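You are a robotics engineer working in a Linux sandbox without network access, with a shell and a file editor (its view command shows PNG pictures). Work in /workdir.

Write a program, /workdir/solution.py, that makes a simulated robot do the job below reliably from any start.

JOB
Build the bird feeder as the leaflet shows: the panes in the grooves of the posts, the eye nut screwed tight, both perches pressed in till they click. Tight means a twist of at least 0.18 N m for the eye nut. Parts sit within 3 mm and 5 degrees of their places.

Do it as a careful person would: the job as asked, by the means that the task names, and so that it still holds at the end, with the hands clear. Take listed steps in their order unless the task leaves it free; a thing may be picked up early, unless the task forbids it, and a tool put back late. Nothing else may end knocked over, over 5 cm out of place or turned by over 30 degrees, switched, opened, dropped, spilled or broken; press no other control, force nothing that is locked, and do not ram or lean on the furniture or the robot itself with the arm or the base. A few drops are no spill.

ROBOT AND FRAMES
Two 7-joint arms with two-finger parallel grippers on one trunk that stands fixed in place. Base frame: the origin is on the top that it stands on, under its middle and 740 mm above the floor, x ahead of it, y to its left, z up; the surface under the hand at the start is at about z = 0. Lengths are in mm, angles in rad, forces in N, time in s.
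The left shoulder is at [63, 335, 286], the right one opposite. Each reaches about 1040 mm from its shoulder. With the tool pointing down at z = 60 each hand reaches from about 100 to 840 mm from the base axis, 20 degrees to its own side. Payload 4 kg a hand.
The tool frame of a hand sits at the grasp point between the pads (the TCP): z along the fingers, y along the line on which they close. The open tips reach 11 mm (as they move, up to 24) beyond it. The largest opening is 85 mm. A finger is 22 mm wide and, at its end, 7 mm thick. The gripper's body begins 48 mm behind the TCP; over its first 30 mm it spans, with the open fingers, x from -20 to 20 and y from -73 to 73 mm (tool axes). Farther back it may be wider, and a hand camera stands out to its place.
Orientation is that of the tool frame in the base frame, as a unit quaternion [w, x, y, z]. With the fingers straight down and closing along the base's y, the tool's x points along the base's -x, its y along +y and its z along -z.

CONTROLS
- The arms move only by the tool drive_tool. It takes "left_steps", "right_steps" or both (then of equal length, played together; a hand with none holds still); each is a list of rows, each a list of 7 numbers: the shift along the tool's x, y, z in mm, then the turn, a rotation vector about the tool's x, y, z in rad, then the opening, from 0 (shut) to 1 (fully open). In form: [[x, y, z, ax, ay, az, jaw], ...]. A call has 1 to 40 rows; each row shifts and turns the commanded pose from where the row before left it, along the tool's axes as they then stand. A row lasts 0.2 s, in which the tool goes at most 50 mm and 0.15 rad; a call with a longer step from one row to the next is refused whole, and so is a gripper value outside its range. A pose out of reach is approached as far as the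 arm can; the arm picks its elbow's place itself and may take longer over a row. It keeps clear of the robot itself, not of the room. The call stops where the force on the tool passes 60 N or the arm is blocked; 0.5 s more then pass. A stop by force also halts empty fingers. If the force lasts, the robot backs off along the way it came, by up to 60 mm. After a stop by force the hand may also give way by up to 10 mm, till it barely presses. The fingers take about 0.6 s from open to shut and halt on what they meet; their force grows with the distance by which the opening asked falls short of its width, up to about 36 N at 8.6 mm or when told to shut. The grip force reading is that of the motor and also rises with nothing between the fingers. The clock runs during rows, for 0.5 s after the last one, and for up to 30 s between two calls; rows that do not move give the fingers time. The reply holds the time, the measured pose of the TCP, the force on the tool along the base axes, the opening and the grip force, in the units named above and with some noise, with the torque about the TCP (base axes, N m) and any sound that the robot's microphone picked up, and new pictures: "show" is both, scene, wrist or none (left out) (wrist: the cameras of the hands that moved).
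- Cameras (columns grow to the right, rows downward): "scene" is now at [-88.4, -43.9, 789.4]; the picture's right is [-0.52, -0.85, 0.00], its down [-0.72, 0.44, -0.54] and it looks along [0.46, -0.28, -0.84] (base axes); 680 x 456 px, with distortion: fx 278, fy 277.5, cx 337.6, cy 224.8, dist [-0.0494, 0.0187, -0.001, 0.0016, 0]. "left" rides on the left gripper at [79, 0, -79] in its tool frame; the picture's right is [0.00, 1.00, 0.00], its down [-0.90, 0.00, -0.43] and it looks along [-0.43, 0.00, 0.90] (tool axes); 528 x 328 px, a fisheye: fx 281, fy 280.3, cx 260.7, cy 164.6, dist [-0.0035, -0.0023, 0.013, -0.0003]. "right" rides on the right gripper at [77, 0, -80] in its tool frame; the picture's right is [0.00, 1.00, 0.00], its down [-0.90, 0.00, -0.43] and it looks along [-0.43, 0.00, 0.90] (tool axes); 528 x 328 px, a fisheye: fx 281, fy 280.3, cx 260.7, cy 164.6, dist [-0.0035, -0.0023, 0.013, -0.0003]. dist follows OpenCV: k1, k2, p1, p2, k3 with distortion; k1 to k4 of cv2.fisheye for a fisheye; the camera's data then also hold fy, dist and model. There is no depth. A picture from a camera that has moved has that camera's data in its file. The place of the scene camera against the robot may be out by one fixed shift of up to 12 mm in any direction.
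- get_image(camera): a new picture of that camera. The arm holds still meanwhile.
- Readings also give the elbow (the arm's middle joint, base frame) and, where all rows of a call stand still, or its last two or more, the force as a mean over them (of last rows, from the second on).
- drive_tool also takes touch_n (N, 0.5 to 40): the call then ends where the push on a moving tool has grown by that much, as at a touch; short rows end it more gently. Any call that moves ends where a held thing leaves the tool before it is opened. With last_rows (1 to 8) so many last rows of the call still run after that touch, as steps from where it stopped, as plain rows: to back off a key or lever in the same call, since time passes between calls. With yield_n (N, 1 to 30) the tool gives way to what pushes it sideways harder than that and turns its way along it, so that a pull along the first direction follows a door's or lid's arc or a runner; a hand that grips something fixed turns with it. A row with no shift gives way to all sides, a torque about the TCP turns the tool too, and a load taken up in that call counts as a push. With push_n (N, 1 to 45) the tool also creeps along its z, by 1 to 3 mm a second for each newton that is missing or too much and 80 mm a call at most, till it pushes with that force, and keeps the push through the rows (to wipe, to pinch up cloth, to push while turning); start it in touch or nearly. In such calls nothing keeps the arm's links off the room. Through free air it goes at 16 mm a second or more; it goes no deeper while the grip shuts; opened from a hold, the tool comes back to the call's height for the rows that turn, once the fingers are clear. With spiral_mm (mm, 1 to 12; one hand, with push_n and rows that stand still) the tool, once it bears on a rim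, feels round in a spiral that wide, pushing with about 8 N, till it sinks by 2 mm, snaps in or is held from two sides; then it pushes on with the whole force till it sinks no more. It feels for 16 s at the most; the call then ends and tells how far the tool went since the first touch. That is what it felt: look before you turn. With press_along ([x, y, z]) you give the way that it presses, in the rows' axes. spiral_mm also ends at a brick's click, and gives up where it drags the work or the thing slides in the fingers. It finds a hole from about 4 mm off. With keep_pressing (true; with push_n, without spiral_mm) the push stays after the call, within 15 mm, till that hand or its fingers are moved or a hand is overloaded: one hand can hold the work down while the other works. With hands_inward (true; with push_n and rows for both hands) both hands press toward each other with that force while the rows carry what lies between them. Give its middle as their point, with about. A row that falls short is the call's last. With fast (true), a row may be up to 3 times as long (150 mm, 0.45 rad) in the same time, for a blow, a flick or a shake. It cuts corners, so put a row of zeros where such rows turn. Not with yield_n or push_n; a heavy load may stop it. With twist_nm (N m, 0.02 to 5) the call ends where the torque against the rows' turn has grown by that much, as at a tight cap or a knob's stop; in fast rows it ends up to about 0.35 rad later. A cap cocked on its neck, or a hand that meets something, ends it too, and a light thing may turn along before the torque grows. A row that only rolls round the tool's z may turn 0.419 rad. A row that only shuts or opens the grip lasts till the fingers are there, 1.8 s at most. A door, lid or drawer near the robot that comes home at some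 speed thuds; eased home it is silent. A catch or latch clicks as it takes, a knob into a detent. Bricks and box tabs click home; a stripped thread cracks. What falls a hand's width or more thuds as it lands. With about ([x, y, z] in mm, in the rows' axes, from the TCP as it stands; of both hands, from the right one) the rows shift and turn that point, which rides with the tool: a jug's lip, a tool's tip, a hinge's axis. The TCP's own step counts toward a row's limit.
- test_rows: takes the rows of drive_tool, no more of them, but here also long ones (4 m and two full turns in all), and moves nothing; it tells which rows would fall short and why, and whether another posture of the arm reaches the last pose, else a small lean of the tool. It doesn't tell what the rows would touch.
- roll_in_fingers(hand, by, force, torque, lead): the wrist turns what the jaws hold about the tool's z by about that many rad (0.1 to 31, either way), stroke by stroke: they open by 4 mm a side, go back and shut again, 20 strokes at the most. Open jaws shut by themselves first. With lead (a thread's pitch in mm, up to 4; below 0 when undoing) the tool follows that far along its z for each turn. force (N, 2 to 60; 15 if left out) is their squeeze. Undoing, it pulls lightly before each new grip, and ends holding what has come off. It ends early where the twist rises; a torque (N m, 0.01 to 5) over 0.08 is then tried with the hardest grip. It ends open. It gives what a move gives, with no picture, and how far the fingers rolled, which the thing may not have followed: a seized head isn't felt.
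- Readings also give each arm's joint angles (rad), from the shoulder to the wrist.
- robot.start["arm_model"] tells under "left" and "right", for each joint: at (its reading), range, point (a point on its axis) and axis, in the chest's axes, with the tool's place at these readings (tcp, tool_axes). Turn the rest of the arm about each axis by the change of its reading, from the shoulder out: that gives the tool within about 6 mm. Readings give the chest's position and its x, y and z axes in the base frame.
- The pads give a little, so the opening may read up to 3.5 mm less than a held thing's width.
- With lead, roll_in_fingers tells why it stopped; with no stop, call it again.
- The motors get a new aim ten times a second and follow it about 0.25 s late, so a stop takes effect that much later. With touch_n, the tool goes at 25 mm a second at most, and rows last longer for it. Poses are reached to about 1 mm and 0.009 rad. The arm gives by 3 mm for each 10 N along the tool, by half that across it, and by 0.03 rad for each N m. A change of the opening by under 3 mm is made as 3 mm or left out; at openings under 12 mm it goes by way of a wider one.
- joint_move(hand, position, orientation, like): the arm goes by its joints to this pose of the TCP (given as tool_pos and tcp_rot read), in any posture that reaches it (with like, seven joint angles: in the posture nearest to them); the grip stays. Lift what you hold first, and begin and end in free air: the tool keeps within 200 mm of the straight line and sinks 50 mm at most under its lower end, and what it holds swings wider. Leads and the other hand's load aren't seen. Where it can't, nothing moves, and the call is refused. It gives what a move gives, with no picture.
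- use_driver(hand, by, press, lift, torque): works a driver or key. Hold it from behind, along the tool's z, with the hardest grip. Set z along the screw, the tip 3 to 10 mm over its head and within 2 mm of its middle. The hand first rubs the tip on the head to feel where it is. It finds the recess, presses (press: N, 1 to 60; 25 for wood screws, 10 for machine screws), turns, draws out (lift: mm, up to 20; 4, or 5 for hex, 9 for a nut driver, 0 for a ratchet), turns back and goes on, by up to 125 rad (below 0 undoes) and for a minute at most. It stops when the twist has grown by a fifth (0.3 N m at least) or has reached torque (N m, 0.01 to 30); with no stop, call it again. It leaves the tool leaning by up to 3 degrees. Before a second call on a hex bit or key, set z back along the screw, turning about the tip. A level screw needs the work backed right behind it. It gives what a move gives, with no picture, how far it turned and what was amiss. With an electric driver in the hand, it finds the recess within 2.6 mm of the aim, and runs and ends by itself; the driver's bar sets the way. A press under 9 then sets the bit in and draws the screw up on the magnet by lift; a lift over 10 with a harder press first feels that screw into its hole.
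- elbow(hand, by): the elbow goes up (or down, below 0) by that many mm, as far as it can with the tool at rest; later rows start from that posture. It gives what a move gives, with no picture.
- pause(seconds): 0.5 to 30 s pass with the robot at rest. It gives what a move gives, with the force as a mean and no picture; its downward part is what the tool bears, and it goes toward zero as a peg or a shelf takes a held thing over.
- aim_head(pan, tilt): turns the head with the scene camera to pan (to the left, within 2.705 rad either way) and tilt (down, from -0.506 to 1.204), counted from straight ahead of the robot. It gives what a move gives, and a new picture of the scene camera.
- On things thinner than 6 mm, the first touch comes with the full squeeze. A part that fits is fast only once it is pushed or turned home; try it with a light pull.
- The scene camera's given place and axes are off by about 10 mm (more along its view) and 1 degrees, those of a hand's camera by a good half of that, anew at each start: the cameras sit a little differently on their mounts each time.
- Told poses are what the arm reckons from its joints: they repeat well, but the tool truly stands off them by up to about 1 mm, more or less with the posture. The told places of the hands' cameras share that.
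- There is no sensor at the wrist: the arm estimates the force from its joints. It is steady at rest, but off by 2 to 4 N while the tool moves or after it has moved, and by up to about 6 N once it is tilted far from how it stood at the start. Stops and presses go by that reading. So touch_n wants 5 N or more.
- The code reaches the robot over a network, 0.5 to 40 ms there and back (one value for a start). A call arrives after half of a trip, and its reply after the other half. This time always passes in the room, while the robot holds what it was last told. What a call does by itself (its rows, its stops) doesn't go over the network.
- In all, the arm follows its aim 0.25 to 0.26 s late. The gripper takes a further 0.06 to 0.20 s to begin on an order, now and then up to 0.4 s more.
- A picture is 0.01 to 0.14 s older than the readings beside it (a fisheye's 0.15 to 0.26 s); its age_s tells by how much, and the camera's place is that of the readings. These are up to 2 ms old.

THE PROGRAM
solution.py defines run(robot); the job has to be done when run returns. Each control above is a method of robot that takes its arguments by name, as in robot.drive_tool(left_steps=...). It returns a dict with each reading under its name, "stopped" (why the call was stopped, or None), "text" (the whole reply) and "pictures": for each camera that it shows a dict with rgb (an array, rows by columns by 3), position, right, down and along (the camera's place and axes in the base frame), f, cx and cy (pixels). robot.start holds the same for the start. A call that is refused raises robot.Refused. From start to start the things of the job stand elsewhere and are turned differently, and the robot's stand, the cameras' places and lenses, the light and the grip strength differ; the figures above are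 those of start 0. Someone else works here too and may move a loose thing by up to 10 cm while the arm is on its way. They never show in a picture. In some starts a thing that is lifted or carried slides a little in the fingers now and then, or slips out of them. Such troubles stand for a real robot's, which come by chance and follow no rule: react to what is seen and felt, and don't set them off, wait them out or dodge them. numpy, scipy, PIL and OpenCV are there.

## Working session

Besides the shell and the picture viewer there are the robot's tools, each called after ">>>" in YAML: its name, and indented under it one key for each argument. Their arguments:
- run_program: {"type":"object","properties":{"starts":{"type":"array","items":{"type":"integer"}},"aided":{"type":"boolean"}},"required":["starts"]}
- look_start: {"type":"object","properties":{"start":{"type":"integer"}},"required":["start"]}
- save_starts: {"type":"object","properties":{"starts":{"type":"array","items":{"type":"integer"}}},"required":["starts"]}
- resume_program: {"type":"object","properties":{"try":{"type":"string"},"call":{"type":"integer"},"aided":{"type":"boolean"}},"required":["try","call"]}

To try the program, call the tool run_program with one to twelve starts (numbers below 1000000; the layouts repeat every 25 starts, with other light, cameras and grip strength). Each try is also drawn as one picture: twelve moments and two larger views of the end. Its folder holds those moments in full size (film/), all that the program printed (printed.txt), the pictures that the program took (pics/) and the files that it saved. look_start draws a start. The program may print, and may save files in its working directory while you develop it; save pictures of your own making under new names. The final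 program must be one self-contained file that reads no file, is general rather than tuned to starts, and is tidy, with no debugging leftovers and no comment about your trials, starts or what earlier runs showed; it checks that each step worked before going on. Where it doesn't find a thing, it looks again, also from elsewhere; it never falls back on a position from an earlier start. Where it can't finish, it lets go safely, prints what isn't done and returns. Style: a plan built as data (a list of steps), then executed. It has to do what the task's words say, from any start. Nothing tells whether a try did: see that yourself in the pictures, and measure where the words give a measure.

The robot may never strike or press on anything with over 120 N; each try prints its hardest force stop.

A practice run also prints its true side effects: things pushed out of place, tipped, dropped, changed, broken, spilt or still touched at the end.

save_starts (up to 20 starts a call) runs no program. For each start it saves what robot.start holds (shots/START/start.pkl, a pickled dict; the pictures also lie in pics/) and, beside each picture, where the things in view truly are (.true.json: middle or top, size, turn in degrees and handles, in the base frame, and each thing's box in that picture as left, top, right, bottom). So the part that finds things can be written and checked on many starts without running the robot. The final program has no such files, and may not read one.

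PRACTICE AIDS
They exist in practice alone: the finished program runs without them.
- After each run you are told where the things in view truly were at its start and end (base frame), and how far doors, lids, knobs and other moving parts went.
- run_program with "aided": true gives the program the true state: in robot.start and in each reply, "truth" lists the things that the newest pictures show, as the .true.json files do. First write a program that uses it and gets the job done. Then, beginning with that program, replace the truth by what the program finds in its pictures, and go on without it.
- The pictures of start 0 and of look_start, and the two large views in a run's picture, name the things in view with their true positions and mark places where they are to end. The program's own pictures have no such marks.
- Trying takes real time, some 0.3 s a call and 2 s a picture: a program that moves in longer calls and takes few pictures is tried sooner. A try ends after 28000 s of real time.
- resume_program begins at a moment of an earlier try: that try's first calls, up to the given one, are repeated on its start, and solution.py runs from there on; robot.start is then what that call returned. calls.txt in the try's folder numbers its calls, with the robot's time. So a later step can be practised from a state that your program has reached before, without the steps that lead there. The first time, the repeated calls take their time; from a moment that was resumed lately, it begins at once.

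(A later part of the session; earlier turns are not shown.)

View /workdir/v/a.png

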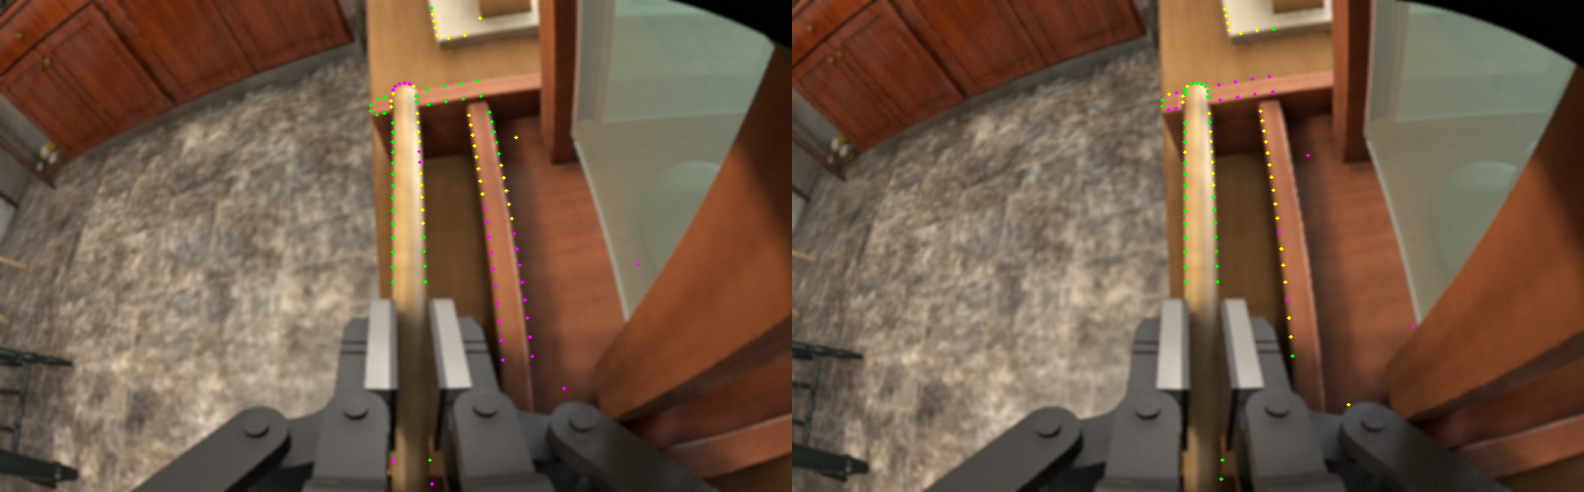

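```bash
cd /workdir && wc -l src/*.py && cat src/60_handling.py
```

```text
   232 src/10_geometry.py
   191 src/20_parts.py
   132 src/25_kinds.py
   283 src/30_vision.py
   159 src/35_search.py
   157 src/40_arm.py
   216 src/50_bench.py
   289 src/55_looking.py
   411 src/60_handling.py
   172 src/70_steps.py
    47 src/80_plan.py
  2289 total


# ---------------------------------------------------------------- taking a part and setting it in

NEARLY = np.array([0.45, 0.45, 0.45, 9.0])      # by so much the axes and the place of like poses differ


def suitability(bench, tool, grip, obstacles, rise, at_least):
    """The room that a grip has at a pose and on its way there, less a toll for an awkward posture."""
    tool = backed_off(tool, 2.0 * grip.feel)
    strain = max(bench.arm.strain(pose) for pose in (tool, backed_off(tool), raised(tool, rise), raised(tool, rise + 100)))
    toll = 8 * max(strain - 0.6, 0) + 0.02 * angle_between(tool[:3, 2], -UP)
    way = [(tool, grip.opening), (tool, grip.width), (backed_off(tool, 20), grip.opening), (backed_off(tool), grip.opening)]
    room = GOOD_ROOM if strain < 0.95 else 0.0
    for pose, gap in way + [(raised(tool, share * rise), grip.width) for share in (0.3, 0.6, 1)]:
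        if room > max(at_least + toll, 0.5):
            room = bench.room(pose, gap, obstacles, room)
    return room - toll if room > max(at_least + toll, 0.5) else -np.inf


def best_turn(bench, part, pose, grip, rise, at_least, turns=()):
    """Among the turns of a part that make no difference, the one that suits a grip best: its merit and pose."""
    obstacles, best = bench.fixtures(part), (at_least, None)
    for each in sorted((pose @ spin for spin in turns or part.kind.turns), key=lambda each: (each @ grip.pose)[2, 2]):
        tool = each @ grip.pose
        toll = 2.0 * sum(np.allclose(miss, tool, atol=NEARLY) for miss in part.misses)
        if tool[2, 2] < 0.1 and toll < 4:
            merit = suitability(bench, tool, grip, obstacles, rise, best[0] + toll) - toll
            best = (merit, each) if merit > best[0] else best
    return best


def best_target(bench, part, grip, targets, at_least=-np.inf):
    """The target that suits a grip best, with its merit."""
    best = (at_least, None)
    for target in targets:
        is_seat = target.base is bench.floor
        for short in np.arange(0, part.kind.slides * is_seat + 1, 6):
            toll, rise = 0.05 * short + target.toll, target.entry + HOVER - short
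            if GOOD_ROOM - toll > best[0] < 0.5 * GOOD_ROOM:
                merit, pose = best_turn(bench, part, raised(target.pose, short), grip, rise, best[0] + toll,
                                        part.kind.seat_turns * is_seat)
                if pose is not None:
                    place = target.place @ inv(raised(target.pose, short)) @ pose
                    best = (merit - toll, replace(target, place=place, short=short))
    return best


def unblocked(bench, part, targets):
    """The targets that no other loose part is in the way of."""
    others = [other for other in bench.parts if other.kind.grips and other.seat is None and other is not part and not other.lost]
    return [target for target in targets
            if all(part.kind.shape.gap(other.kind.shape, inv(raised(target.pose, share * target.entry)) @ other.pose, 1.0) > 0.5
                   for other in others for share in (0, 0.5, 1))]


def seats(bench, part):
    return unblocked(bench, part, free_seats(bench, part.kind))


def homes(bench, part):
    """Places like the one that a part came from, where it can be stood to be taken afresh."""
    kind = part.kind
    if kind.slender:
        places = [place @ spin for place in holders(bench, kind, part) for spin in spins(4 if kind is POSTS else 1)]
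        targets = [Target(bench.rack, place, RACK_TOP - place[2, 3]) for place in places]
    else:
        place = shift(-40, 0, BOARD_TOP) if kind is NUTS else inv(bench.board.pose) @ part.home     # the nut came on a peg
        targets = [Target(bench.board, place @ spin, 0.0) for spin in spins({NUTS: 8, ROOFS: 4}.get(kind, 1))]
    return unblocked(bench, part, targets)


def laid(kind, up, spot, bearing):
    """The pose of a part on a spot, with one of its directions up and its head along a bearing."""
    pose = swing(up, UP)
    pose = turn("z", bearing - heading(pose[:3, 0 if kind is PERCHES else 2])) @ pose
    points = apply(pose, kind.shape.skin)
    return shift(*np.subtract(spot, (*points[:, :2].mean(0), points[:, 2].min()))) @ pose


def leads_on(bench, part, pose, goals):
    """Whether a hand could take a part from a pose to one of some goals."""
    trial, supposed = copy(bench), replace(part, pose=pose, misses=())
    trial.parts, trial.load = [supposed if each is part else each for each in bench.parts], None
    for targets, side in itertools.product(goals, part.kind.hands):
        trial.arm = getattr(bench, side)
        if choose_grip(trial, supposed, targets(trial, supposed), enough=0.0):
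            return True
    return False


def lay_bys(bench, part, righted=True):
    """Poses on a free end of the table from which a part can be taken on. It is righted, at least so far that it
    topples into the way in which it lies best, or it is only turned about."""
    kind, spot, up, targets = part.kind, LAY_BYS[bench.arm.side], part.pose[2, :3], []
    rest = max(((lie @ spin)[2, :3] for lie in kind.lies[:1 if righted else None] for spin in spins(24 if kind is CONES else 4)),
               key=lambda way: way @ up)
    slants = sorted({min(share * kind.topples * righted, angle_between(rest, up)) for share in (0, 0.5, 1)})
    stands = rest[2] > 0.9 and kind is not PERCHES
    for aside in (0, 40, -40, 80, -80, 130, -130, 180)[:8 if stands else 5]:
        bearing = heading(bench.arm.shoulder - spot) + aside
        pose = laid(kind, rest, spot, bearing)
        if stands or leads_on(bench, part, pose, (homes, seats) if righted else (homes, lay_bys)):
            targets += [Target(None, laid(kind, apply(swing(rest, up, slant), rest), spot, bearing), 0.0, toll=0.02 * slant)
                        for slant in slants]
    there = [target for target in targets if part is not bench.load and apart(kind, target.pose, part.pose) < 12]
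    return unblocked(bench, part, sorted((target for target in targets if target not in there), key=lambda target: target.toll))


def turnabouts(bench, part):
    return lay_bys(bench, part, righted=False)


def rough_grips(part):
    """Grips on the base of the nut as it lies, from all round. They only serve to move it into the open."""
    base, points = apply(part.pose, (0, 0, NUT_BASE - 2)), apply(part.pose, NUT.skin)
    across = {yaw: apply(inv(hold(base, yaw)), points)[:, 1] for yaw in range(0, 360, 15)}
    depth = max(base[2] - points[:, 2].min() - 3.5, 3.0)
    for yaw, lean in sorted(itertools.product(across, (0, 30, -30, 48, -48, 62, -62)),
                            key=lambda way: abs(hold(base, way[0])[:3, 1] @ part.pose[:3, 2]) + abs(way[1]) / 150):
        for deep in (depth, 3.0):
            tool = hold(base, yaw, lean) @ shift(y=(across[yaw].min() + across[yaw].max()) / 2)
            tool = tool @ by_corner(2 * NUT_RADIUS, deep, -lean)
            yield Grip(inv(part.pose) @ tool, 2 * NUT_RADIUS, np.ptp(across[yaw]) + 8, rough=True)


def choose_grip(bench, part, targets, enough=0.5 * GOOD_ROOM):
    """A grip that takes a part and sets it in one of the targets: the grip, the turn of the part that it is meant
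    for, and the target."""
    kind, best = part.kind, (-np.inf, None)
    to_seat = any(target.base is bench.floor for target in targets)
    as_it_lies = all(target.base is None and angle_between(target.pose[2, :3], part.pose[2, :3]) < 50 for target in targets)
    grips = [*kind.grips, *kind.spare_grips * (not to_seat), *(rough_grips(part) if kind is NUTS and as_it_lies else ())]
    for grip in grips * bool(targets):
        here, pose = best_turn(bench, part, part.pose, grip, 30.0, best[0] + 0.1, [UPRIGHT] * grip.rough)
        if pose is not None:
            there, target = best_target(bench, part, grip, targets, best[0] + 0.1)
            best = (min(here, there), (grip, pose, target)) if target else best
        if best[0] > enough:
            break
    note("grip", enough, bench.arm.side, best[0], *(best[1] and (grips.index(best[1][0]), best[1][1] @ best[1][0].pose, best[1][2].pose @ best[1][0].pose, best[1][2].short) or ()))
    return best[1]


def look_closely(bench, part, above):
    """Mends the pose of a part from where the hand sets out to grip it or, if that view is flat or poor, from over it.

    A surprise is checked from all round. A pane in its slot goes by the rack.
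    """
    arm, slot, planned = bench.arm, slot_of(bench, part), part.pose
    if slot is not None:
        bench.travel(above)
        sight(bench, bench.rack)
        part.pose = nearest_turn(PANES, bench.rack.pose @ slot, planned)
        return
    tools = []
    for aside in (0, 60, -60, 120, -120):
        over = (looking(part.middle, far, arm.posture(above)[6] + aside, pitch) for pitch in (20, 35) for far in (190, 240, 290))
        tools += itertools.islice(filter(bench.fits, over), len(tools) < 2)
    steep = unit(part.middle - (above @ CAMERA)[:3, 3])[2] < -0.55
    for tool in [above] + tools if steep else tools + [above]:
        bench.travel(tool)
        views = [arm.picture()]
        if confirm(bench, part, views, ((3, 0.5, 1), [planned])):
            break
    else:
        part.lost = True
        raise Trouble(f"the {part.kind.name} is not where it was seen")
    if apart(part.kind, planned, part.pose) > 3.5:
        confirm(bench, part, views + views_round(bench, part.middle, 190), ((2, 1, 1), [planned, part.pose]))


def holds(arm, grip):
    return arm.gap > 3 if grip.rough else abs(arm.gap - grip.width) < min(2.5, grip.width / 2)


def let_go(bench):
    arm, part = bench.arm, bench.load
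    bench.load, part.fast = None, part.kind is PERCHES and bench.snapped
    arm.grip(bench.grip.opening)
    arm.move(backed_off(arm.aim, 35), step=12.0)


def lift_from_feeder(bench):
    """Lifts the load a little. If the feeder comes along, both are set down again."""
    arm, part, floor, low, shares = bench.arm, bench.load, bench.floor, bench.arm.pose, []
    for height in (0, 14):
        arm.move(raised(low, height), step=4.0)
        kind, others = as_built(bench, floor)
        shares.append(fit(kind.shape, levelled(floor.pose), [arm.picture()], FLAT, others)[1])
    note("lifted", *shares)
    if shares[1] < min(0.7 * shares[0], SURE) and shares[0] > FAINT:
        arm.move(low, step=2.0, touch_n=15)
        let_go(bench)
        part.lost, floor.lost, part.fast = True, True, part.kind is PERCHES
        raise Trouble("the feeder comes along with what is lifted")


def grasp(bench, part, grip, target):
    arm, tool = bench.arm, part.pose @ grip.pose
    if arm.error(backed_off(tool)) > 10:
        bench.travel(backed_off(tool))
    arm.opening = grip.opening
    stopped = arm.move(backed_off(tool, 35), backed_off(tool, 14), step=15.0)
    stopped = stopped or arm.move(backed_off(tool, -3.0 * grip.feel), step=1.5 if grip.feel else 4.0, touch_n=6)
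    if stopped and grip.feel:
        arm.move(raised(arm.aim, 1.2))
    elif not stopped and not grip.feel:
        arm.settle(tool)
    if arm.error(tool) < 6:
        arm.grip(0)
    note("gripped", arm.gap, untwist(inv(tool) @ arm.pose)[:3])
    if not holds(arm, grip):
        arm.grip(grip.opening)
        arm.move(backed_off(arm.aim), step=10.0)
        part.lost = True
        raise Trouble(f"the fingers missed the {part.kind.name}")
    between_pads = untwist(inv(arm.pose) @ tool) * (1, 0, 1, 0, 1, 0)
    bench.load, bench.grip, bench.in_hand, bench.target = part, grip, twist(between_pads) @ inv(grip.pose), target
    bench.sounds.clear()
    lifted = raised(arm.aim, 30)
    if at_feeder(bench, part):
        lift_from_feeder(bench)
    part.misses = ()
    arm.move(lifted, step=8.0)


def pick(bench, part, goals):
    """Takes a part up for one of its goals, after a close look at it; False if no grip fits."""
    arm, slot = bench.arm, slot_of(bench, part)
    if slot is not None:
        part.pose = bench.rack.pose @ slot
    for leeway in (5, 5, 8, np.inf):
        choice = choose_grip(bench, part, goals(bench, part))
        if choice is None:
            break
        grip, planned, target = choice
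        part.pose, arm.opening = planned, max(grip.opening, min(arm.opening, 40))
        try:
            look_closely(bench, part, backed_off(planned @ grip.pose))
            if apart(part.kind, planned, part.pose) < leeway:
                grasp(bench, part, grip, target)
                return True
        except Trouble:
            part.misses += (part.pose @ grip.pose,)
            raise
    return False


def take(bench, kind):
    """Takes up a loose part for its seat or, if no grip allows that, for a place from which it can be taken afresh.

    A stray part comes first if it lies at the feeder, and last if it lies among the others.
    """
    parts = [part for part in bench.loose(kind) if not part.fast]
    parts.sort(key=lambda part: np.linalg.norm(part.middle - bench.floor.middle))
    strays = [part for part in parts if all(apart(kind, home.pose, part.pose) > 8 for home in homes(bench, part))]
    for part in sorted(parts, key=lambda part: part in strays and not at_feeder(bench, part)):
        for goals, side in itertools.product([seats] + [homes, lay_bys, turnabouts] * (part in strays), kind.hands):
            bench.use(getattr(bench, side))
            if pick(bench, part, goals):
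                return
    for part in parts:
        part.lost, part.misses = True, ()
    raise Trouble(f"no grip fits the {kind.name}")


def retarget(bench, *goals):
    """Gives the load the first of some goals that suits the way in which it is held now."""
    grip = replace(bench.grip, pose=inv(bench.in_hand), feel=False)
    targets = (best_target(bench, bench.load, grip, each(bench, bench.load))[1] for each in goals)
    bench.target = next(filter(None, targets), bench.target)


def gauge_load(bench, views):
    """Finds how the load sits in the fingers: nearly as it did, or slid and swung between the pads."""
    arm, part, shape = bench.arm, bench.load, bench.load.kind.shape
    others, pads = bench.things(part) + [(hand(arm.gap), arm.pose)], arm.pose @ shift(z=15)
    found = [fit(shape, part.pose, views, (0.8, 0.6, 0.8, 0.4, 0.7, 0.4), others, pads)]
    for sunk, swung in itertools.product((0, 9, 18), (0, 11, -11, 22, -22)):
        start = raised(pads, -sunk) @ turn("y", swung) @ inv(pads) @ part.pose
        found.append(fit(shape, start, views, (6, 0.6, 6, 0.4, 6, 0.4), others, pads))
    merits = [support(shape, pose, views, others) - 0.2 * apart(part.kind, pose, part.pose) - (number > 0)
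              for number, (pose, _) in enumerate(found)]
    pose, share = found[np.argmax(merits)]
    note("held", part, pose, share, views, merits[0], max(merits[1:]), np.argmax(merits))
    if share >= FAINT:
        slid, bench.in_hand = apart(part.kind, pose, part.pose) > 4, inv(arm.pose) @ pose
        if slid:
            retarget(bench, lambda *_: [bench.target], seats, homes, lay_bys, turnabouts)
    return share >= FAINT


def mouth_of(bench):
    """Where the load should be as it begins to engage: a pane goes by the tops of its two posts."""
    target = bench.target
    pose = raised(target.pose, target.entry)
    if bench.load.kind is PANES and target.base is bench.floor:
        posts = sorted(bench.built(POSTS), key=lambda post: np.linalg.norm((post.seat - target.place)[:2, 3]))[:2]
        tops = sorted(apply(inv(target.place) @ post.seat, (0, 0, POST_LENGTH)).tolist() for post in posts)
        pose = pose @ shift(*np.mean(tops, axis=0)[:2]) @ turn("z", heading(np.subtract(tops[1], tops[0])))
    return pose


def sight_in(bench):
    """Brings the load just above its target, going by pictures of both. A slender one comes in higher, as it may hang low."""
    arm, part = bench.arm, bench.load
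    skin, height = part.kind.shape.skin, HOVER + 10 * part.kind.slender
    for _ in range(5):
        if not holds(arm, bench.grip):
            raise Dropped(f"the {part.kind.name} is no longer between the pads")
        base = bench.target.base
        bench.travel(raised(mouth_of(bench), height) @ inv(bench.in_hand))
        if part.kind.slender and base is bench.floor:
            bench.watch()
        views = sight(bench, base) if base else [arm.picture()]
        if part.kind is PANES and base is bench.floor:
            gauge_posts(bench, views)
        if gauge_load(bench, views):
            if np.abs(apply(raised(mouth_of(bench), height), skin) - apply(arm.pose @ bench.in_hand, skin)).max() < 3:
                return True
        elif base is None:
            return True
    return False


def screw(arm, degrees, force, **options):
    """Turns the hand clockwise, bearing down so that the floor does not turn along."""
    rows, rest = int(degrees / 11.5) + 1, [np.zeros(6)] * 2
    return arm.play(rest + [(0, 0, 0, 0, 0, np.radians(degrees) / rows)] * rows + rest, push_n=force, **options)


def lower(bench, aside):
    """Lowers the load into its target by touch; if it does not get there, lifts it out again and says so."""
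    arm, kind, target = bench.arm, bench.load.kind, bench.target
    goal, mouth = (pose @ inv(bench.in_hand) for pose in (target.pose, mouth_of(bench) @ shift(*aside)))

    def height():
        return arm.pose[2, 3] - goal[2, 3]

    arm.move(raised(mouth, 4), step=10.0)
    stopped = arm.move(raised(mouth, -min(7, target.entry - target.short) if target.short else -7), step=1.5, touch_n=6)
    note("entered", bool(stopped), height(), arm.force, aside, untwist(inv(mouth_of(bench)) @ arm.pose @ bench.in_hand)[:3])
    if not target.entry:
        return True
    if kind is NUTS:
        if stopped and abs(height() - target.entry + 1) < 2.5:
            screw(arm, max(arm.posture(arm.pose)[6] - STROKE_END, 30), 8, twist_nm=0.4)
            target.place = inv(bench.floor.pose) @ arm.pose @ bench.in_hand
            return True
    elif stopped and height() > target.entry - 5 and not any(kind.gropes):
        arm.press(-UP, 8, spiral_mm=3)
        note("spiral", height(), arm.pose[:3, 3] - goal[:3, 3])
        goal = shift(*(arm.pose - goal)[:2, 3]) @ goal
    if height() < target.entry - 3 and kind is not NUTS:
        if height() > target.short + 12:
            arm.move(raised(goal, target.short + 8 * (not target.short)), step=5.0, touch_n=8)
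        if not target.short:
            arm.move(raised(goal, -8), step=1.5, touch_n=6)
        if not target.short and height() > 1.2:
            arm.press(-UP, 14)
        note("lowered", height(), arm.force)
        if -6 < height() < target.short + (3 if kind is ROOFS else 8) or kind is PERCHES and bench.snapped:
            return True
        if target.base is bench.floor:
            lift_from_feeder(bench)
    arm.move(shift(*(arm.aim - mouth)[:2, 3]) @ raised(mouth, HOVER), step=12.0)
    return False


def place(bench):
    """Sets the load in its target. If that fails again and again, it is to be set down and taken afresh."""
    part = bench.load
    for way in ((0, 0), (1, 1), (-1, -1), (-1, 1), (1, -1))[:5 if any(part.kind.gropes) else 3]:
        if sight_in(bench) and lower(bench, np.multiply(way, part.kind.gropes)):
            part.pose, part.lost = bench.target.pose, bench.target.base is None
            if bench.target.base is bench.floor:
                part.seat, bench.unchecked = bench.target.place, part
            return let_go(bench)
    retarget(bench, homes, lay_bys)
    raise Trouble(f"the {part.kind.name} does not go in")


def put_back(bench):
    retarget(bench, homes, lay_bys, turnabouts)
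    place(bench)


def is_seated(bench, part):
    """Whether a part is as near to a seat as it has to be, with some to spare while it can still be mended."""
    offs = [untwist(inv(nearest_turn(part.kind, bench.floor.pose @ seat, part.pose)) @ part.pose) for seat in part.kind.seats]
    return any(np.all(np.abs(off) < spread(part.kind.play) * (1.7 if part.fast else 1)) for off in offs)


def inspect(bench):
    """Checks that the part set in last is in its seat; if not, it counts as lost."""
    part = bench.unchecked
    bench.use(bench.right)
    views = sight_from_above(bench, part.middle if part.kind is PERCHES else bench.floor.middle)
    slacks = (0.7, 1.5) if part.kind.slender else (0.4, 2.0) if part.kind is NUTS else (2.0,)
    trials = [((across, 1.5, 0.5), [part.pose]) for across in slacks]
    seen = confirm(bench, part, views, *trials, enough=FAINT)
    note("inspected", seen, untwist(inv(nearest_turn(part.kind, nearest_seat(part), part.seat)) @ part.seat) * (1, 1, 1, 57, 57, 57))
    bench.unchecked = None
    if not seen or not is_seated(bench, part):
        part.seat, part.lost = None, True
        raise Trouble(f"the {part.kind.name} does not seem to sit as it should")
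    if part.kind is PANES:
        bench.put(part, bench.floor.pose @ nearest_seat(part))
    if part.kind.slender:
        gauge_posts(bench, views)
```

```bash
cd /workdir && cat src/70_steps.py src/80_plan.py
```

```text
# ---------------------------------------------------------------- the steps

def draw_in(bench):
    """If the far notches or the space over the rod are hardly in reach, eases the floor nearer and squares it, by its rod."""
    find_parts(bench, FLOORS)
    floor = nearest_turn(FLOORS, bench.floor.pose, UPRIGHT)
    strain = max(bench.left.strain(floor @ hold((NOTCH_AT, 15, NOTCH_FLOOR + 40), 90, -55, 40)),
                 bench.right.strain(floor @ hold((0, 0, ROD_TOP + 190), 180)))
    goal = shift(np.clip(MIDDLE[0] - floor[0, 3], -35, 0)) @ floor @ turn("z", np.clip(-heading(floor[:3, 0]), 0, 18))
    note("strain", strain, floor, goal)
    if strain < 0.94 or any(FLOOR.gap(shape, inv(goal) @ pose, 3.0) < 3 for shape, pose in bench.things(bench.floor)):
        return
    arm, grip = bench.use(bench.right), Grip(hold((0, 0, ROD_TOP - 8), 180), 2 * ROD_RADIUS, 30)
    arm.opening = grip.opening
    bench.travel(backed_off(floor @ grip.pose))
    sight(bench, bench.floor)
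    tool = nearest_turn(FLOORS, bench.floor.pose, floor) @ grip.pose
    bench.floor.lost = True
    try:
        arm.move(tool, step=8.0)
        arm.grip(0)
        if holds(arm, grip):
            arm.move(raised(tool, 4), raised(goal @ grip.pose, 4), goal @ grip.pose, step=3.0)
    finally:
        arm.grip(grip.opening)
        arm.move(backed_off(arm.aim), step=12.0)
    find_parts(bench, FLOORS)
    if apart(FLOORS, goal, bench.floor.pose) > 20:
        raise Trouble("the floor has not come along")


def straighten(bench):
    """Pushes leaning posts upright with the side of the shut fingers."""
    arm = bench.use(bench.right)
    for _ in range(3):
        pushes = [(post, axis, lean) for post in bench.built(POSTS)
                  for axis, lean in enumerate(lean_of(post)) if abs(lean) > 1.4]
        for post, axis, lean in pushes:
            way = -np.sign(lean) * bench.floor.pose[:3, axis]
            top = apply(bench.floor.pose @ nearest_seat(post), (0, 0, POST_LENGTH + fingertip(0) - 9))
            aside = bench.floor.pose[:3, 1 - axis] * lean_of(post)[1 - axis]
            ends = [upright(top + aside - way * (POST_HALF + 10.7), heading(way) + yaw) for yaw in (0, 180)]
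            end = min(ends, key=arm.strain)
            start = shift(*(-way * (abs(lean) + 5))) @ end
            if min(bench.room(tool, 0, bench.fixtures(post), 2.0) for tool in (start, end)) > 1:
                arm.grip(0)
                bench.travel(start)
                note("push", axis, lean, arm.move(end, step=1.5, touch_n=10), arm.force)
                arm.move(start, raised(start, 20), step=10.0)
        if not pushes:
            return
        gauge_posts(bench, sight_from_above(bench, bench.floor.middle))


def install(bench, kind, count):
    """Sees to it that so many parts of a kind are in their seats."""
    for _ in range(7):
        if bench.load and bench.floor.lost and not bench.load.kind.slender:
            put_back(bench)
        find_parts(bench, kind, RACKS if kind.slender else BOARDS)
        if bench.unchecked:
            inspect(bench)
        for part in bench.loose(kind):
            if part is not bench.load and is_seated(bench, part):
                part.seat = inv(bench.floor.pose) @ part.pose
        if len(bench.built(kind)) >= count:
            return
        if bench.load is None:
            if kind in (PANES, ROOFS):
                straighten(bench)
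            take(bench, kind)
        place(bench)
    raise Trouble(f"the {kind.name} is not in yet")


def turn_nut(bench, nut):
    """Screws the nut down in half turns and, once it drags, in small steps. Returns the twist that it took last,
    which is what the reading falls by as the fingers open."""
    arm, grip, axis = bench.arm, NUTS.grips[0], bench.floor.pose[:2, 3]
    yaw, drags, twists = STROKE_END + (heading(nut.pose[:3, 0]) - STROKE_END) % 180, False, [0.0]
    arm.opening = grip.opening
    bench.travel(upright((*axis, EYE_LEVEL + 30), yaw))
    while twists[-1] < 1.8 * TIGHT and min(twists[-3:]) < 1.25 * TIGHT:
        yaw += 180 * (yaw < STROKE_END + (-20 if drags else 10))
        tool = upright((*axis, EYE_LEVEL), yaw)
        arm.move(tool, step=6.0)
        arm.move(tool)
        arm.grip(0)
        if not holds(arm, grip) or len(twists) > 45:
            raise Trouble("the eye nut does not get tight")
        stopped = screw(arm, 11, 19) if drags else screw(arm, yaw - STROKE_END, 13, twist_nm=0.25)
        held, yaw = arm.moment[2], arm.posture(arm.pose)[6]
        note("stroke", bool(stopped), yaw, held, arm.pose[:3, 3] - tool[:3, 3], arm.force, arm.gap)
        bench.put(nut, shift(*axis, ROOF_TOP + 1) @ turn("z", yaw))
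        arm.grip(grip.opening)
        twists.append(held - arm.moment[2])
        note("twist", twists[-1])
        drags = bool(stopped) or twists[-1] > 0.07
    return twists[-1]


def tighten(bench):
    install(bench, NUTS, 1)
    arm = bench.use(bench.right)
    nut = bench.unchecked = bench.built(NUTS)[0]
    try:
        twist_taken = turn_nut(bench, nut)
    finally:
        arm.grip(NUTS.grips[0].opening)
        arm.move(raised(arm.aim, 35), step=12.0)
    inspect(bench)
    if nut.seat[2, 3] > ROOF_TOP + 2.5:
        raise Trouble("the eye nut binds before it is down")
    print(f"The eye nut took a twist of {twist_taken:.2f} N m.")


def fingertips_on(bench, perch):
    """Picks a hand, and a pose in which its shut fingertips bear on a perch near its middle."""
    obstacles, best = bench.fixtures(perch), (-np.inf, None)
    for _ in map(bench.use, (bench.left, bench.right)):
        for roll, spin, lean, x in itertools.product((0, 15, -15, 30, -30), spins(2), (0, 30, -30, 42, -42, 55, -55),
                                                     (0, 15, -15, 30, -30)):
            tips = hold((x, 0, PERCH_RADIUS), lean=lean, reach=reach_for(0, 0, lean))
            tool, toll = bench.floor.pose @ nearest_seat(perch) @ spin @ turn("x", roll) @ tips, 0.15 * abs(roll)
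            merit = suitability(bench, tool, Grip(tips, 0, 0), obstacles, 10.0, best[0] + toll) - toll
            best = (merit, tool) if merit > best[0] else best
        note("press", bench.arm.side, *best)
        if best[1] is not None:
            return best[1]
    raise Trouble("the fingertips do not get at the perch")


def click_in(bench, count):
    """Presses the perch that lies loose in its notches, harder and harder till it snaps."""
    install(bench, PERCHES, count)
    for perch in bench.built(PERCHES):
        if not perch.fast and not bench.snapped:
            tool, arm = fingertips_on(bench, perch), bench.arm
            arm.grip(0)
            bench.travel(raised(tool, 10))
            bench.unchecked = perch
            arm.move(raised(tool, -5), step=1.5, touch_n=6)
            note("touch", (arm.pose - tool)[:3, 3], arm.force)
            for force in (15, 25, 35, 45):
                if not bench.snapped and arm.error(tool) < 5:
                    arm.press(-UP, force)
                    note("pressed", force, (arm.pose - tool)[:3, 3], arm.force)
            arm.move(raised(tool, 10), step=3.0)
            if not bench.snapped:
                raise Trouble("the perch did not click")
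        perch.fast = True
    if bench.unchecked:
        inspect(bench)


def withdraw(bench):
    bench.use(bench.other(bench.arm))
    bench.park()


def empty_hand(bench):
    """Puts the load back or, failing that, down on whatever is under it."""
    arm = bench.arm
    if bench.load:
        try:
            put_back(bench)
        except Trouble:
            arm.move(raised(arm.aim, -arm.aim[2, 3]), step=5.0, touch_n=6)
            arm.grip(bench.grip.opening)
            bench.load = None


# ---------------------------------------------------------------- the plan

PLAN = [
    ("move the left hand aside", Bench.park),
    ("find the floor", calibrate),
    ("find the other parts", find_parts),
    ("learn where the left hand's camera sits", calibrate_left),
    ("bring the floor within easy reach", draw_in),
    ("set the seed cone over the rod", install, CONES, 1),
    *((f"set post {count} in its socket", install, POSTS, count) for count in (1, 2, 3, 4)),
    *((f"slide pane {count} into its grooves", install, PANES, count) for count in (1, 2, 3, 4)),
    ("set the roof on", install, ROOFS, 1),
    ("start the eye nut on the rod", install, NUTS, 1),
    ("screw the eye nut tight", tighten),
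    ("lay perch 1 in its notches", install, PERCHES, 1),
    ("press perch 1 in", click_in, 1),
    ("lay perch 2 in its notches", install, PERCHES, 2),
    ("press perch 2 in", click_in, 2),
]
PATIENCE = 10       # with the troubles of one step


def carry_out(bench, title, action, *arguments):
    patience = PATIENCE
    while patience > 0:
        try:
            action(bench, *arguments)
            return True
        except Trouble as trouble:
            print(f"{title}: {trouble}")
            patience -= trouble.weight
            if isinstance(trouble, Dropped) and bench.load:
                bench.things()
                bench.load.lost, bench.load, bench.arm.opening = True, None, bench.grip.opening
    return False


def run(robot):
    bench = Bench(robot)
    undone = list(PLAN)
    while undone and carry_out(bench, *undone[0]):
        undone.pop(0)
    carry_out(bench, "set down what the hand holds", empty_hand)
    carry_out(bench, "take the hands away", withdraw)
    print("Not done: " + "; ".join(title for title, *_ in undone) if undone else "The bird feeder is built.")
```

```bash
cd /workdir && cat src/40_arm.py src/50_bench.py
```

```text
# ---------------------------------------------------------------- the arms

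class Trouble(Exception):
    """A step did not go as planned."""
    weight = 1


class Blocked(Trouble):
    """A hand met something on its way."""
    weight = 4


class Dropped(Trouble):
    """What the hand held has left it."""


FULL_GAP, UPPER_ARM, FOREARM, WRIST_TO_TCP = 85.0, 421.0, 314.0, 309.5
GIVE = np.array([0.15, 0.15, 0.3])      # mm for each N along the tool's axes
CAMERA = shift(78, 0, -80) @ turn("y", -25.5) @ turn("z", 90)


def upright(place, yaw):
    """The tool pointing down; at yaw 0 its camera is on the robot's side."""
    return shift(*place) @ turn("z", yaw) @ DOWN


def looking(target, distance, yaw, pitch):
    """The tool's pose for a view of a point, along a heading and so far off the plumb line."""
    camera = turn("z", yaw) @ turn("y", 25.5 - pitch) @ DOWN @ CAMERA
    camera[:3, 3] = target - distance * camera[:3, 2]
    return camera @ inv(CAMERA)


class Arm:
    """Rows count from the pose last asked for, which the arm only comes near: the aim keeps track of it."""

    def __init__(self, robot, side, sounds):
        self.robot, self.side, self.sounds = robot, side, sounds
        self.shoulder = np.array([60.0, 330.0 if side == "left" else -330.0, 286.0])
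        self.parked = upright((330, 420 if side == "left" else -560, 340), 180)
        self.mount, self.first_pictures, self.cast = np.zeros(6), [], None
        self.read(robot.start)
        self.aim, self.landings = self.pose, 1
        self.opening = min(self.gap, FULL_GAP)

    def read(self, reply):
        w, x, y, z = reply[f"{self.side}_tcp_rot"]
        self.pose = shift(*reply[f"{self.side}_tool_pos"])
        self.pose[:3, :3] = Rotation.from_quat([x, y, z, w]).as_matrix()
        self.gap = reply[f"{self.side}_finger_gap"]
        self.force = np.array(reply[f"{self.side}_wrist_force"])
        self.moment = np.array(reply[f"{self.side}_moment"])
        self.sounds += [line for line in reply["text"].splitlines() if line.startswith("heard")]
        self.reply = reply
        return reply

    def links(self, tool):
        """The upper arm and the forearm for a pose, with the elbow as high as it goes."""
        span = tool[:3, 3] - WRIST_TO_TCP * tool[:3, 2] - self.shoulder
        length, way = np.linalg.norm(span), unit(span)
        ahead = (length ** 2 + UPPER_ARM ** 2 - FOREARM ** 2) / (2 * length)
        upper = way * ahead + unit(UP - way * way[2]) * np.sqrt(max(UPPER_ARM ** 2 - ahead ** 2, 0))
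        return upper, span - upper

    def strain(self, tool):
        """How near a pose is to the limits of the arm: 1 is at a limit. The right upper arm has to clear the leaflet."""
        along, (upper, forearm) = tool[:3, 2], self.links(tool)
        length, slope = np.linalg.norm(upper + forearm), heading(upper[::2])
        bend, roll = angle_between(forearm, along), angle_between(np.cross(along, forearm), tool[:3, 1])
        return max((length - 500) / 228, (450 - length) / 170, (bend - 75) / 38, (45 - bend) / 33, roll / 168,
                   (48 - slope) / 25 * (self.side == "right"))

    def posture(self, tool):
        """Place, lean and yaw, with the yaw counted so that the wrist never turns through its stop."""
        along = tool[:3, 2]
        lean = unit(np.cross(along, UP)) * np.radians(angle_between(-UP, along))
        bearing = heading(tool[:3, 3] - WRIST_TO_TCP * along - self.shoulder)
        yaw = heading(-(twist(np.r_[0, 0, 0, -lean]) @ tool)[:3, 0])
        return np.r_[tool[:3, 3], lean, bearing + (yaw - bearing) % 360]

    def between(self, a, b, step=40.0, swing=8.0):
        """The poses from a to b, in steps of so many mm and degrees at the most."""
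        a, b = self.posture(a), self.posture(b)
        change = b - a
        turned = np.degrees(np.linalg.norm(change[3:6])) + abs(change[6])
        count = int(max(np.linalg.norm(change[:3]) / step, turned / swing)) + 1
        return [twist(p[:6]) @ turn("z", p[6]) @ DOWN for p in a + np.outer(np.arange(1, count + 1) / count, change)]

    def play(self, rows, **options):
        """Plays rows of steps with the present opening; returns why they stopped, if they did."""
        for first in range(0, len(rows), 40):
            batch = [[*map(float, row), float(self.opening / FULL_GAP)] for row in rows[first:first + 40]]
            try:
                stopped = self.read(self.robot.drive_tool(**{f"{self.side}_steps": batch}, **options))["stopped"]
            except self.robot.Refused as refusal:
                raise Trouble(f"a move was refused ({refusal})") from refusal
            for row in batch:
                self.aim = self.aim @ twist(row)
            if stopped or "push_n" in options or self.error(self.aim) > 4:
                push = options.get("push_n", 0) * (not stopped) * np.array(options.get("press_along", UP))
                self.aim, self.landings = self.pose @ shift(*push * GIVE), int(not push.any())
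            elif np.any(rows):
                self.landings += 1
                self.aim = blend(self.aim, self.pose, max(1 / self.landings, 0.2))
            if stopped and "left the tool" in stopped:
                raise Dropped("the part slipped out of the fingers")
            if stopped:
                return stopped
        return None

    def follow(self, poses, **options):
        return self.play([untwist(inv(a) @ b) for a, b in zip([self.aim] + poses, poses)], **options)

    def move(self, *goals, step=45.0, **options):
        """Goes through the goals in straight lines, coming to rest at each."""
        poses = [self.aim]
        for goal in goals:
            poses += self.between(poses[-1], goal, step) + [goal]
        return self.follow(poses[1:], **options)

    def settle(self, goal):
        """If the hand is a little off the goal of its last move, it is given time, and then sent on by what is missing."""
        for waited in (False, True):
            if 1.5 < self.error(goal) < 15:
                self.aim, self.landings = (self.pose, 1) if waited else (self.aim, self.landings)
                note("settle", waited, (self.pose - goal)[:3, 3])
                if stopped := self.move(goal, touch_n=6):
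                    return stopped
        return None

    def press(self, way, force, rows=3, **options):
        """Creeps along a direction till the hand pushes with this force."""
        return self.play(np.zeros((rows, 6)), push_n=force, press_along=(way @ self.pose[:3, :3]).tolist(), **options)

    def lift_elbow(self):
        sag = self.shoulder[2] + self.links(self.pose)[0][2] - self.reply[f"{self.side}_elbow"][2]
        if sag > 8:
            self.read(self.robot.elbow(hand=self.side, by=float(sag)))
            note("elbow", sag, self.shoulder[2] + self.links(self.pose)[0][2] - self.reply[f"{self.side}_elbow"][2], self.pose, self.aim)
            self.aim, self.landings = self.pose, 0

    def error(self, goal):
        return np.linalg.norm(goal[:3, 3] - self.pose[:3, 3])

    def grip(self, opening):
        self.opening = opening
        self.play(np.zeros((1, 6)))

    def picture(self):
        self.play(np.zeros((1, 6)), show="wrist")
        picture = self.reply["pictures"][self.side]
        if len(self.first_pictures) < 3:
            self.first_pictures.append(picture)
            self.cast = table_tone(self.first_pictures)
        return View(picture, self.pose, self.gap, self.mount, self.cast)


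# ---------------------------------------------------------------- what stands where, and ways between it

LEFT, MIDDLE, RIGHT = (535.0, 60.0, 0.0), (525.0, -220.0, 0.0), (525.0, -500.0, 0.0)
LAY_BYS = {"left": (550.0, 315.0, 0.0), "right": (570.0, -738.0, 0.0)}
HUBS = [upright((500, y, z), yaw) for z in (300, 380) for y in (-220, -450, 0) for yaw in (180, 90, 270)]
CLEAR_HEIGHT, GOOD_ROOM, HOVER = 240.0, 6.0, 15.0
STROKE_END = 90.0               # the hand's yaw after each half turn of the nut
EYE_LEVEL = 239.5               # the hand's height for turning it
TIGHT = 0.18


@dataclass(eq=False)
class Part:
    kind: Kind
    pose: np.ndarray
    lost: bool = True           # then its pose only tells where to look first
    seat: np.ndarray = None     # its pose in the floor's frame, once it is built in
    home: np.ndarray = None     # where it was found first
    fast: bool = False          # clicked in
    misses: tuple = ()          # poses in which the fingers did not get hold of it

    @property
    def middle(self):
        return apply(self.pose, (self.kind.shape.low + self.kind.shape.high) / 2)


@dataclass(eq=False)
class Target:
    """Where a part is to go: a pose in the frame of the floor or of a board or, with no base, on the table."""
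    base: Part
    place: np.ndarray
    entry: float                # how far above that the part begins to engage
    short: float = 0.0          # how far above it the fingers have to let go
    toll: float = 0.0           # how much less it is liked than others

    @property
    def pose(self):
        return self.base.pose @ self.place if self.base else self.place


def backed_off(tool, by=45.0):
    return tool @ shift(z=-by)


class Bench:
    def __init__(self, robot):
        self.sounds = []                # since a part was last taken up
        self.left, self.right = Arm(robot, "left", self.sounds), Arm(robot, "right", self.sounds)
        self.arm = self.right           # the one that works
        self.vain = 0                   # searches that found nothing, in a row
        kit = [(FLOORS, 1, MIDDLE), (RACKS, 1, RIGHT), (POSTS, 4, RIGHT), (PANES, 4, RIGHT), (ROOFS, 1, LEFT),
               (CONES, 1, LEFT), (NUTS, 1, LEFT), (BOARDS, 1, LEFT), (PERCHES, 2, LEFT)]
        self.parts = [Part(kind, shift(*spot)) for kind, count, spot in kit for _ in range(count)]
        self.floor, self.rack, self.board = (self.loose(kind)[0] for kind in (FLOORS, RACKS, BOARDS))
        self.load = self.grip = self.in_hand = self.target = self.unchecked = None

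    def loose(self, kind):
        return [part for part in self.parts if part.kind is kind and part.seat is None]

    def built(self, kind=None):
        return [part for part in self.parts if kind in (None, part.kind) and part.seat is not None]

    def put(self, part, pose):
        """Notes where a part is; what is built in goes with the floor."""
        part.pose, part.lost = pose, False
        if part.seat is not None:
            part.seat = inv(self.floor.pose) @ pose
        for each in self.built():
            each.pose = self.floor.pose @ each.seat

    def things(self, *without):
        """The shapes and poses of all that is known, but for some parts."""
        if self.load is not None:
            self.load.pose = self.arm.pose @ self.in_hand
        return [(part.kind.shape, part.pose) for part in self.parts
                if not part.lost and part not in without] + [(FURNITURE, np.eye(4))]

    @property
    def snapped(self):
        return any("snap" in sound for sound in self.sounds)

    def other(self, arm):
        return self.left if arm is self.right else self.right

    def laden(self, arm):
        return arm is self.arm and self.load is not None

    def fixtures(self, *without):
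        """As things, with the floor where it was last while it is lost."""
        return self.things(*without) + [(FLOOR, self.floor.pose)] * self.floor.lost

    def obstacles(self, arm):
        other = self.other(arm)
        return self.fixtures(self.load if arm is self.arm else None) + [(hand(other.gap), other.pose)]

    def room(self, tool, gap, obstacles, within, laden=False):
        """The least distance from the hand, and from its load if asked, to the table and the obstacles."""
        for shape, pose in [(hand(gap), tool)] + ([(self.load.kind.shape, tool @ self.in_hand)] if laden else []):
            within = min(within, (shape.skin @ pose[2, :3]).min() + pose[2, 3])
            back = inv(pose)
            for other, where in obstacles:
                if within > -1:
                    within = shape.gap(other, back @ where, within)
        return within

    def fits(self, tool):
        """Whether the working hand has ample room at a pose, within the reach of its arm."""
        arm, fixtures = self.arm, self.fixtures(self.load)
        return arm.strain(tool) < 0.94 and self.room(tool, max(arm.gap, arm.opening), fixtures, 13.0, self.laden(arm)) > 12

    def route(self, arm, goal, margin):
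        """A clear way to a pose: up, across and down; if need be with a step aside at its ends, or through a hub."""
        obstacles, laden = self.obstacles(arm), self.laden(arm)
        limit = max(1.0, arm.strain(arm.aim)) if arm is self.arm else 1.4      # the way to the lookout needs a straight wrist
        lowest = (CLEAR_HEIGHT + self.hang() * laden) * self.floor.lost

        def room(pose):
            return self.room(pose, arm.gap if laden else max(arm.gap, arm.opening), obstacles, margin, laden)

        def clear(a, b, least):
            poses = arm.between(a, b, 15.0, 6.0)
            poses = poses[2::4] + poses[::4] + poses[1::2]
            return all(arm.strain(pose) <= limit for pose in poses) and all(room(pose) >= least for pose in poses)

        def exits(end, asides):
            """Ways from a pose to the open air: the length of each, and its corners."""
            least = min(room(end) - 2, margin / 2)
            outward = turn("z", heading((end - self.floor.pose)[:3, 3]))
            for aside in [0 * UP] + [-45 * end[:3, 2], -90 * end[:3, 2], *apply(outward, circle(70, 0, 10))] * asides:
                corners = [end] + [shift(*aside) @ end] * bool(aside.any())
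                for by in range(0, 330, 30):
                    pose = raised(corners[-1], by)
                    if not clear(raised(pose, -30) if by else end, pose, least):
                        break
                    if pose[2, 3] >= lowest and room(pose) >= 0.8 * margin:
                        yield by + 2 * np.linalg.norm(aside), corners + [pose] * (by > 0)

        for asides in (False, True):
            ends = list(exits(arm.aim, asides)), list(exits(goal, asides))
            for (_, out), (_, back) in sorted(itertools.product(*ends), key=lambda pair: pair[0][0] + pair[1][0])[:300]:
                if clear(out[-1], back[-1], 0.75 * margin):
                    return out[1:] + back[::-1]
        for hub in HUBS:
            out, back = (next((way for _, way in ways if clear(way[-1], hub, 0.75 * margin)), None) for ways in ends)
            if out and back:
                return out[1:] + [hub] + back[::-1]
        return None

    def drive(self, arm, route):
        if route is None:
            raise Trouble(f"no clear way for the {arm.side} hand")
        if min(heading(arm.links(pose)[0][::2]) for pose in route) < 36 and arm is self.right:
            arm.lift_elbow()
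        if arm.move(*route, step=30.0 if self.laden(arm) else 45.0):
            self.floor.lost = True
            raise Blocked(f"the {arm.side} hand met something on its way")
        arm.settle(route[-1])
        if arm.error(route[-1]) > 5:
            raise Trouble(f"the {arm.side} hand did not get where it was sent")

    def travel(self, goal):
        """Takes the working hand to a pose. The other one gets out of the way, unless it watches and is not in it."""
        route = self.watching and goal[1, 3] < self.floor.pose[1, 3] + 120 and self.route(self.arm, goal, 14.0)
        if not route:
            self.park()
        self.drive(self.arm, route or self.route(self.arm, goal, 14.0) or self.route(self.arm, goal, 6.0))

    def hang(self):
        """How far the load hangs under the fingertips."""
        if self.load is None:
            return 0.0
        return max(self.arm.pose[2, 3] - 24 - apply(self.arm.pose @ self.in_hand, self.load.kind.shape.skin)[:, 2].min(), 0)

    def rise(self):
        """Goes straight up till the hand and its load clear the top of the rod, as far as that is free."""
        arm, obstacles = self.arm, self.obstacles(self.arm)
        if arm.gap < arm.opening - 3:
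            arm.grip(arm.opening)
        least = min(self.room(arm.aim, arm.gap, obstacles, 8.0) - 2, 3.0)
        goal = arm.aim
        while goal[2, 3] < CLEAR_HEIGHT + self.hang() and arm.strain(raised(goal, 10)) < 0.98 \
                and self.room(raised(goal, 10), arm.gap, obstacles, 8.0) >= least:
            goal = raised(goal, 10)
        if goal is not arm.aim:
            arm.move(goal, step=25.0)

    def park(self):
        idle = self.other(self.arm)
        if idle.error(idle.parked) > 20:
            self.drive(idle, self.route(idle, idle.parked, 14.0) or self.route(idle, idle.parked, 6.0))

    def use(self, arm):
        """Makes an arm the working one."""
        if arm is not self.arm:
            self.park()
        self.arm = arm
        return arm

    @property
    def lookout(self):
        """Where the left hand's camera sees the feeder from the side."""
        return looking(self.floor.pose[:3, 3] + (0, 0, 120), 330, -52, 74)

    @property
    def watching(self):
        return self.arm is self.right and self.left.error(self.lookout) < 25

    def watch(self):
        """Sends the left hand to its lookout, if there is room for it."""
        if self.arm is self.right and not self.watching:
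            if self.room(self.lookout, self.left.gap, self.obstacles(self.left), 25.0) == 25:
                route = self.route(self.left, self.lookout, 20.0)
                if route:
                    self.drive(self.left, route)
```

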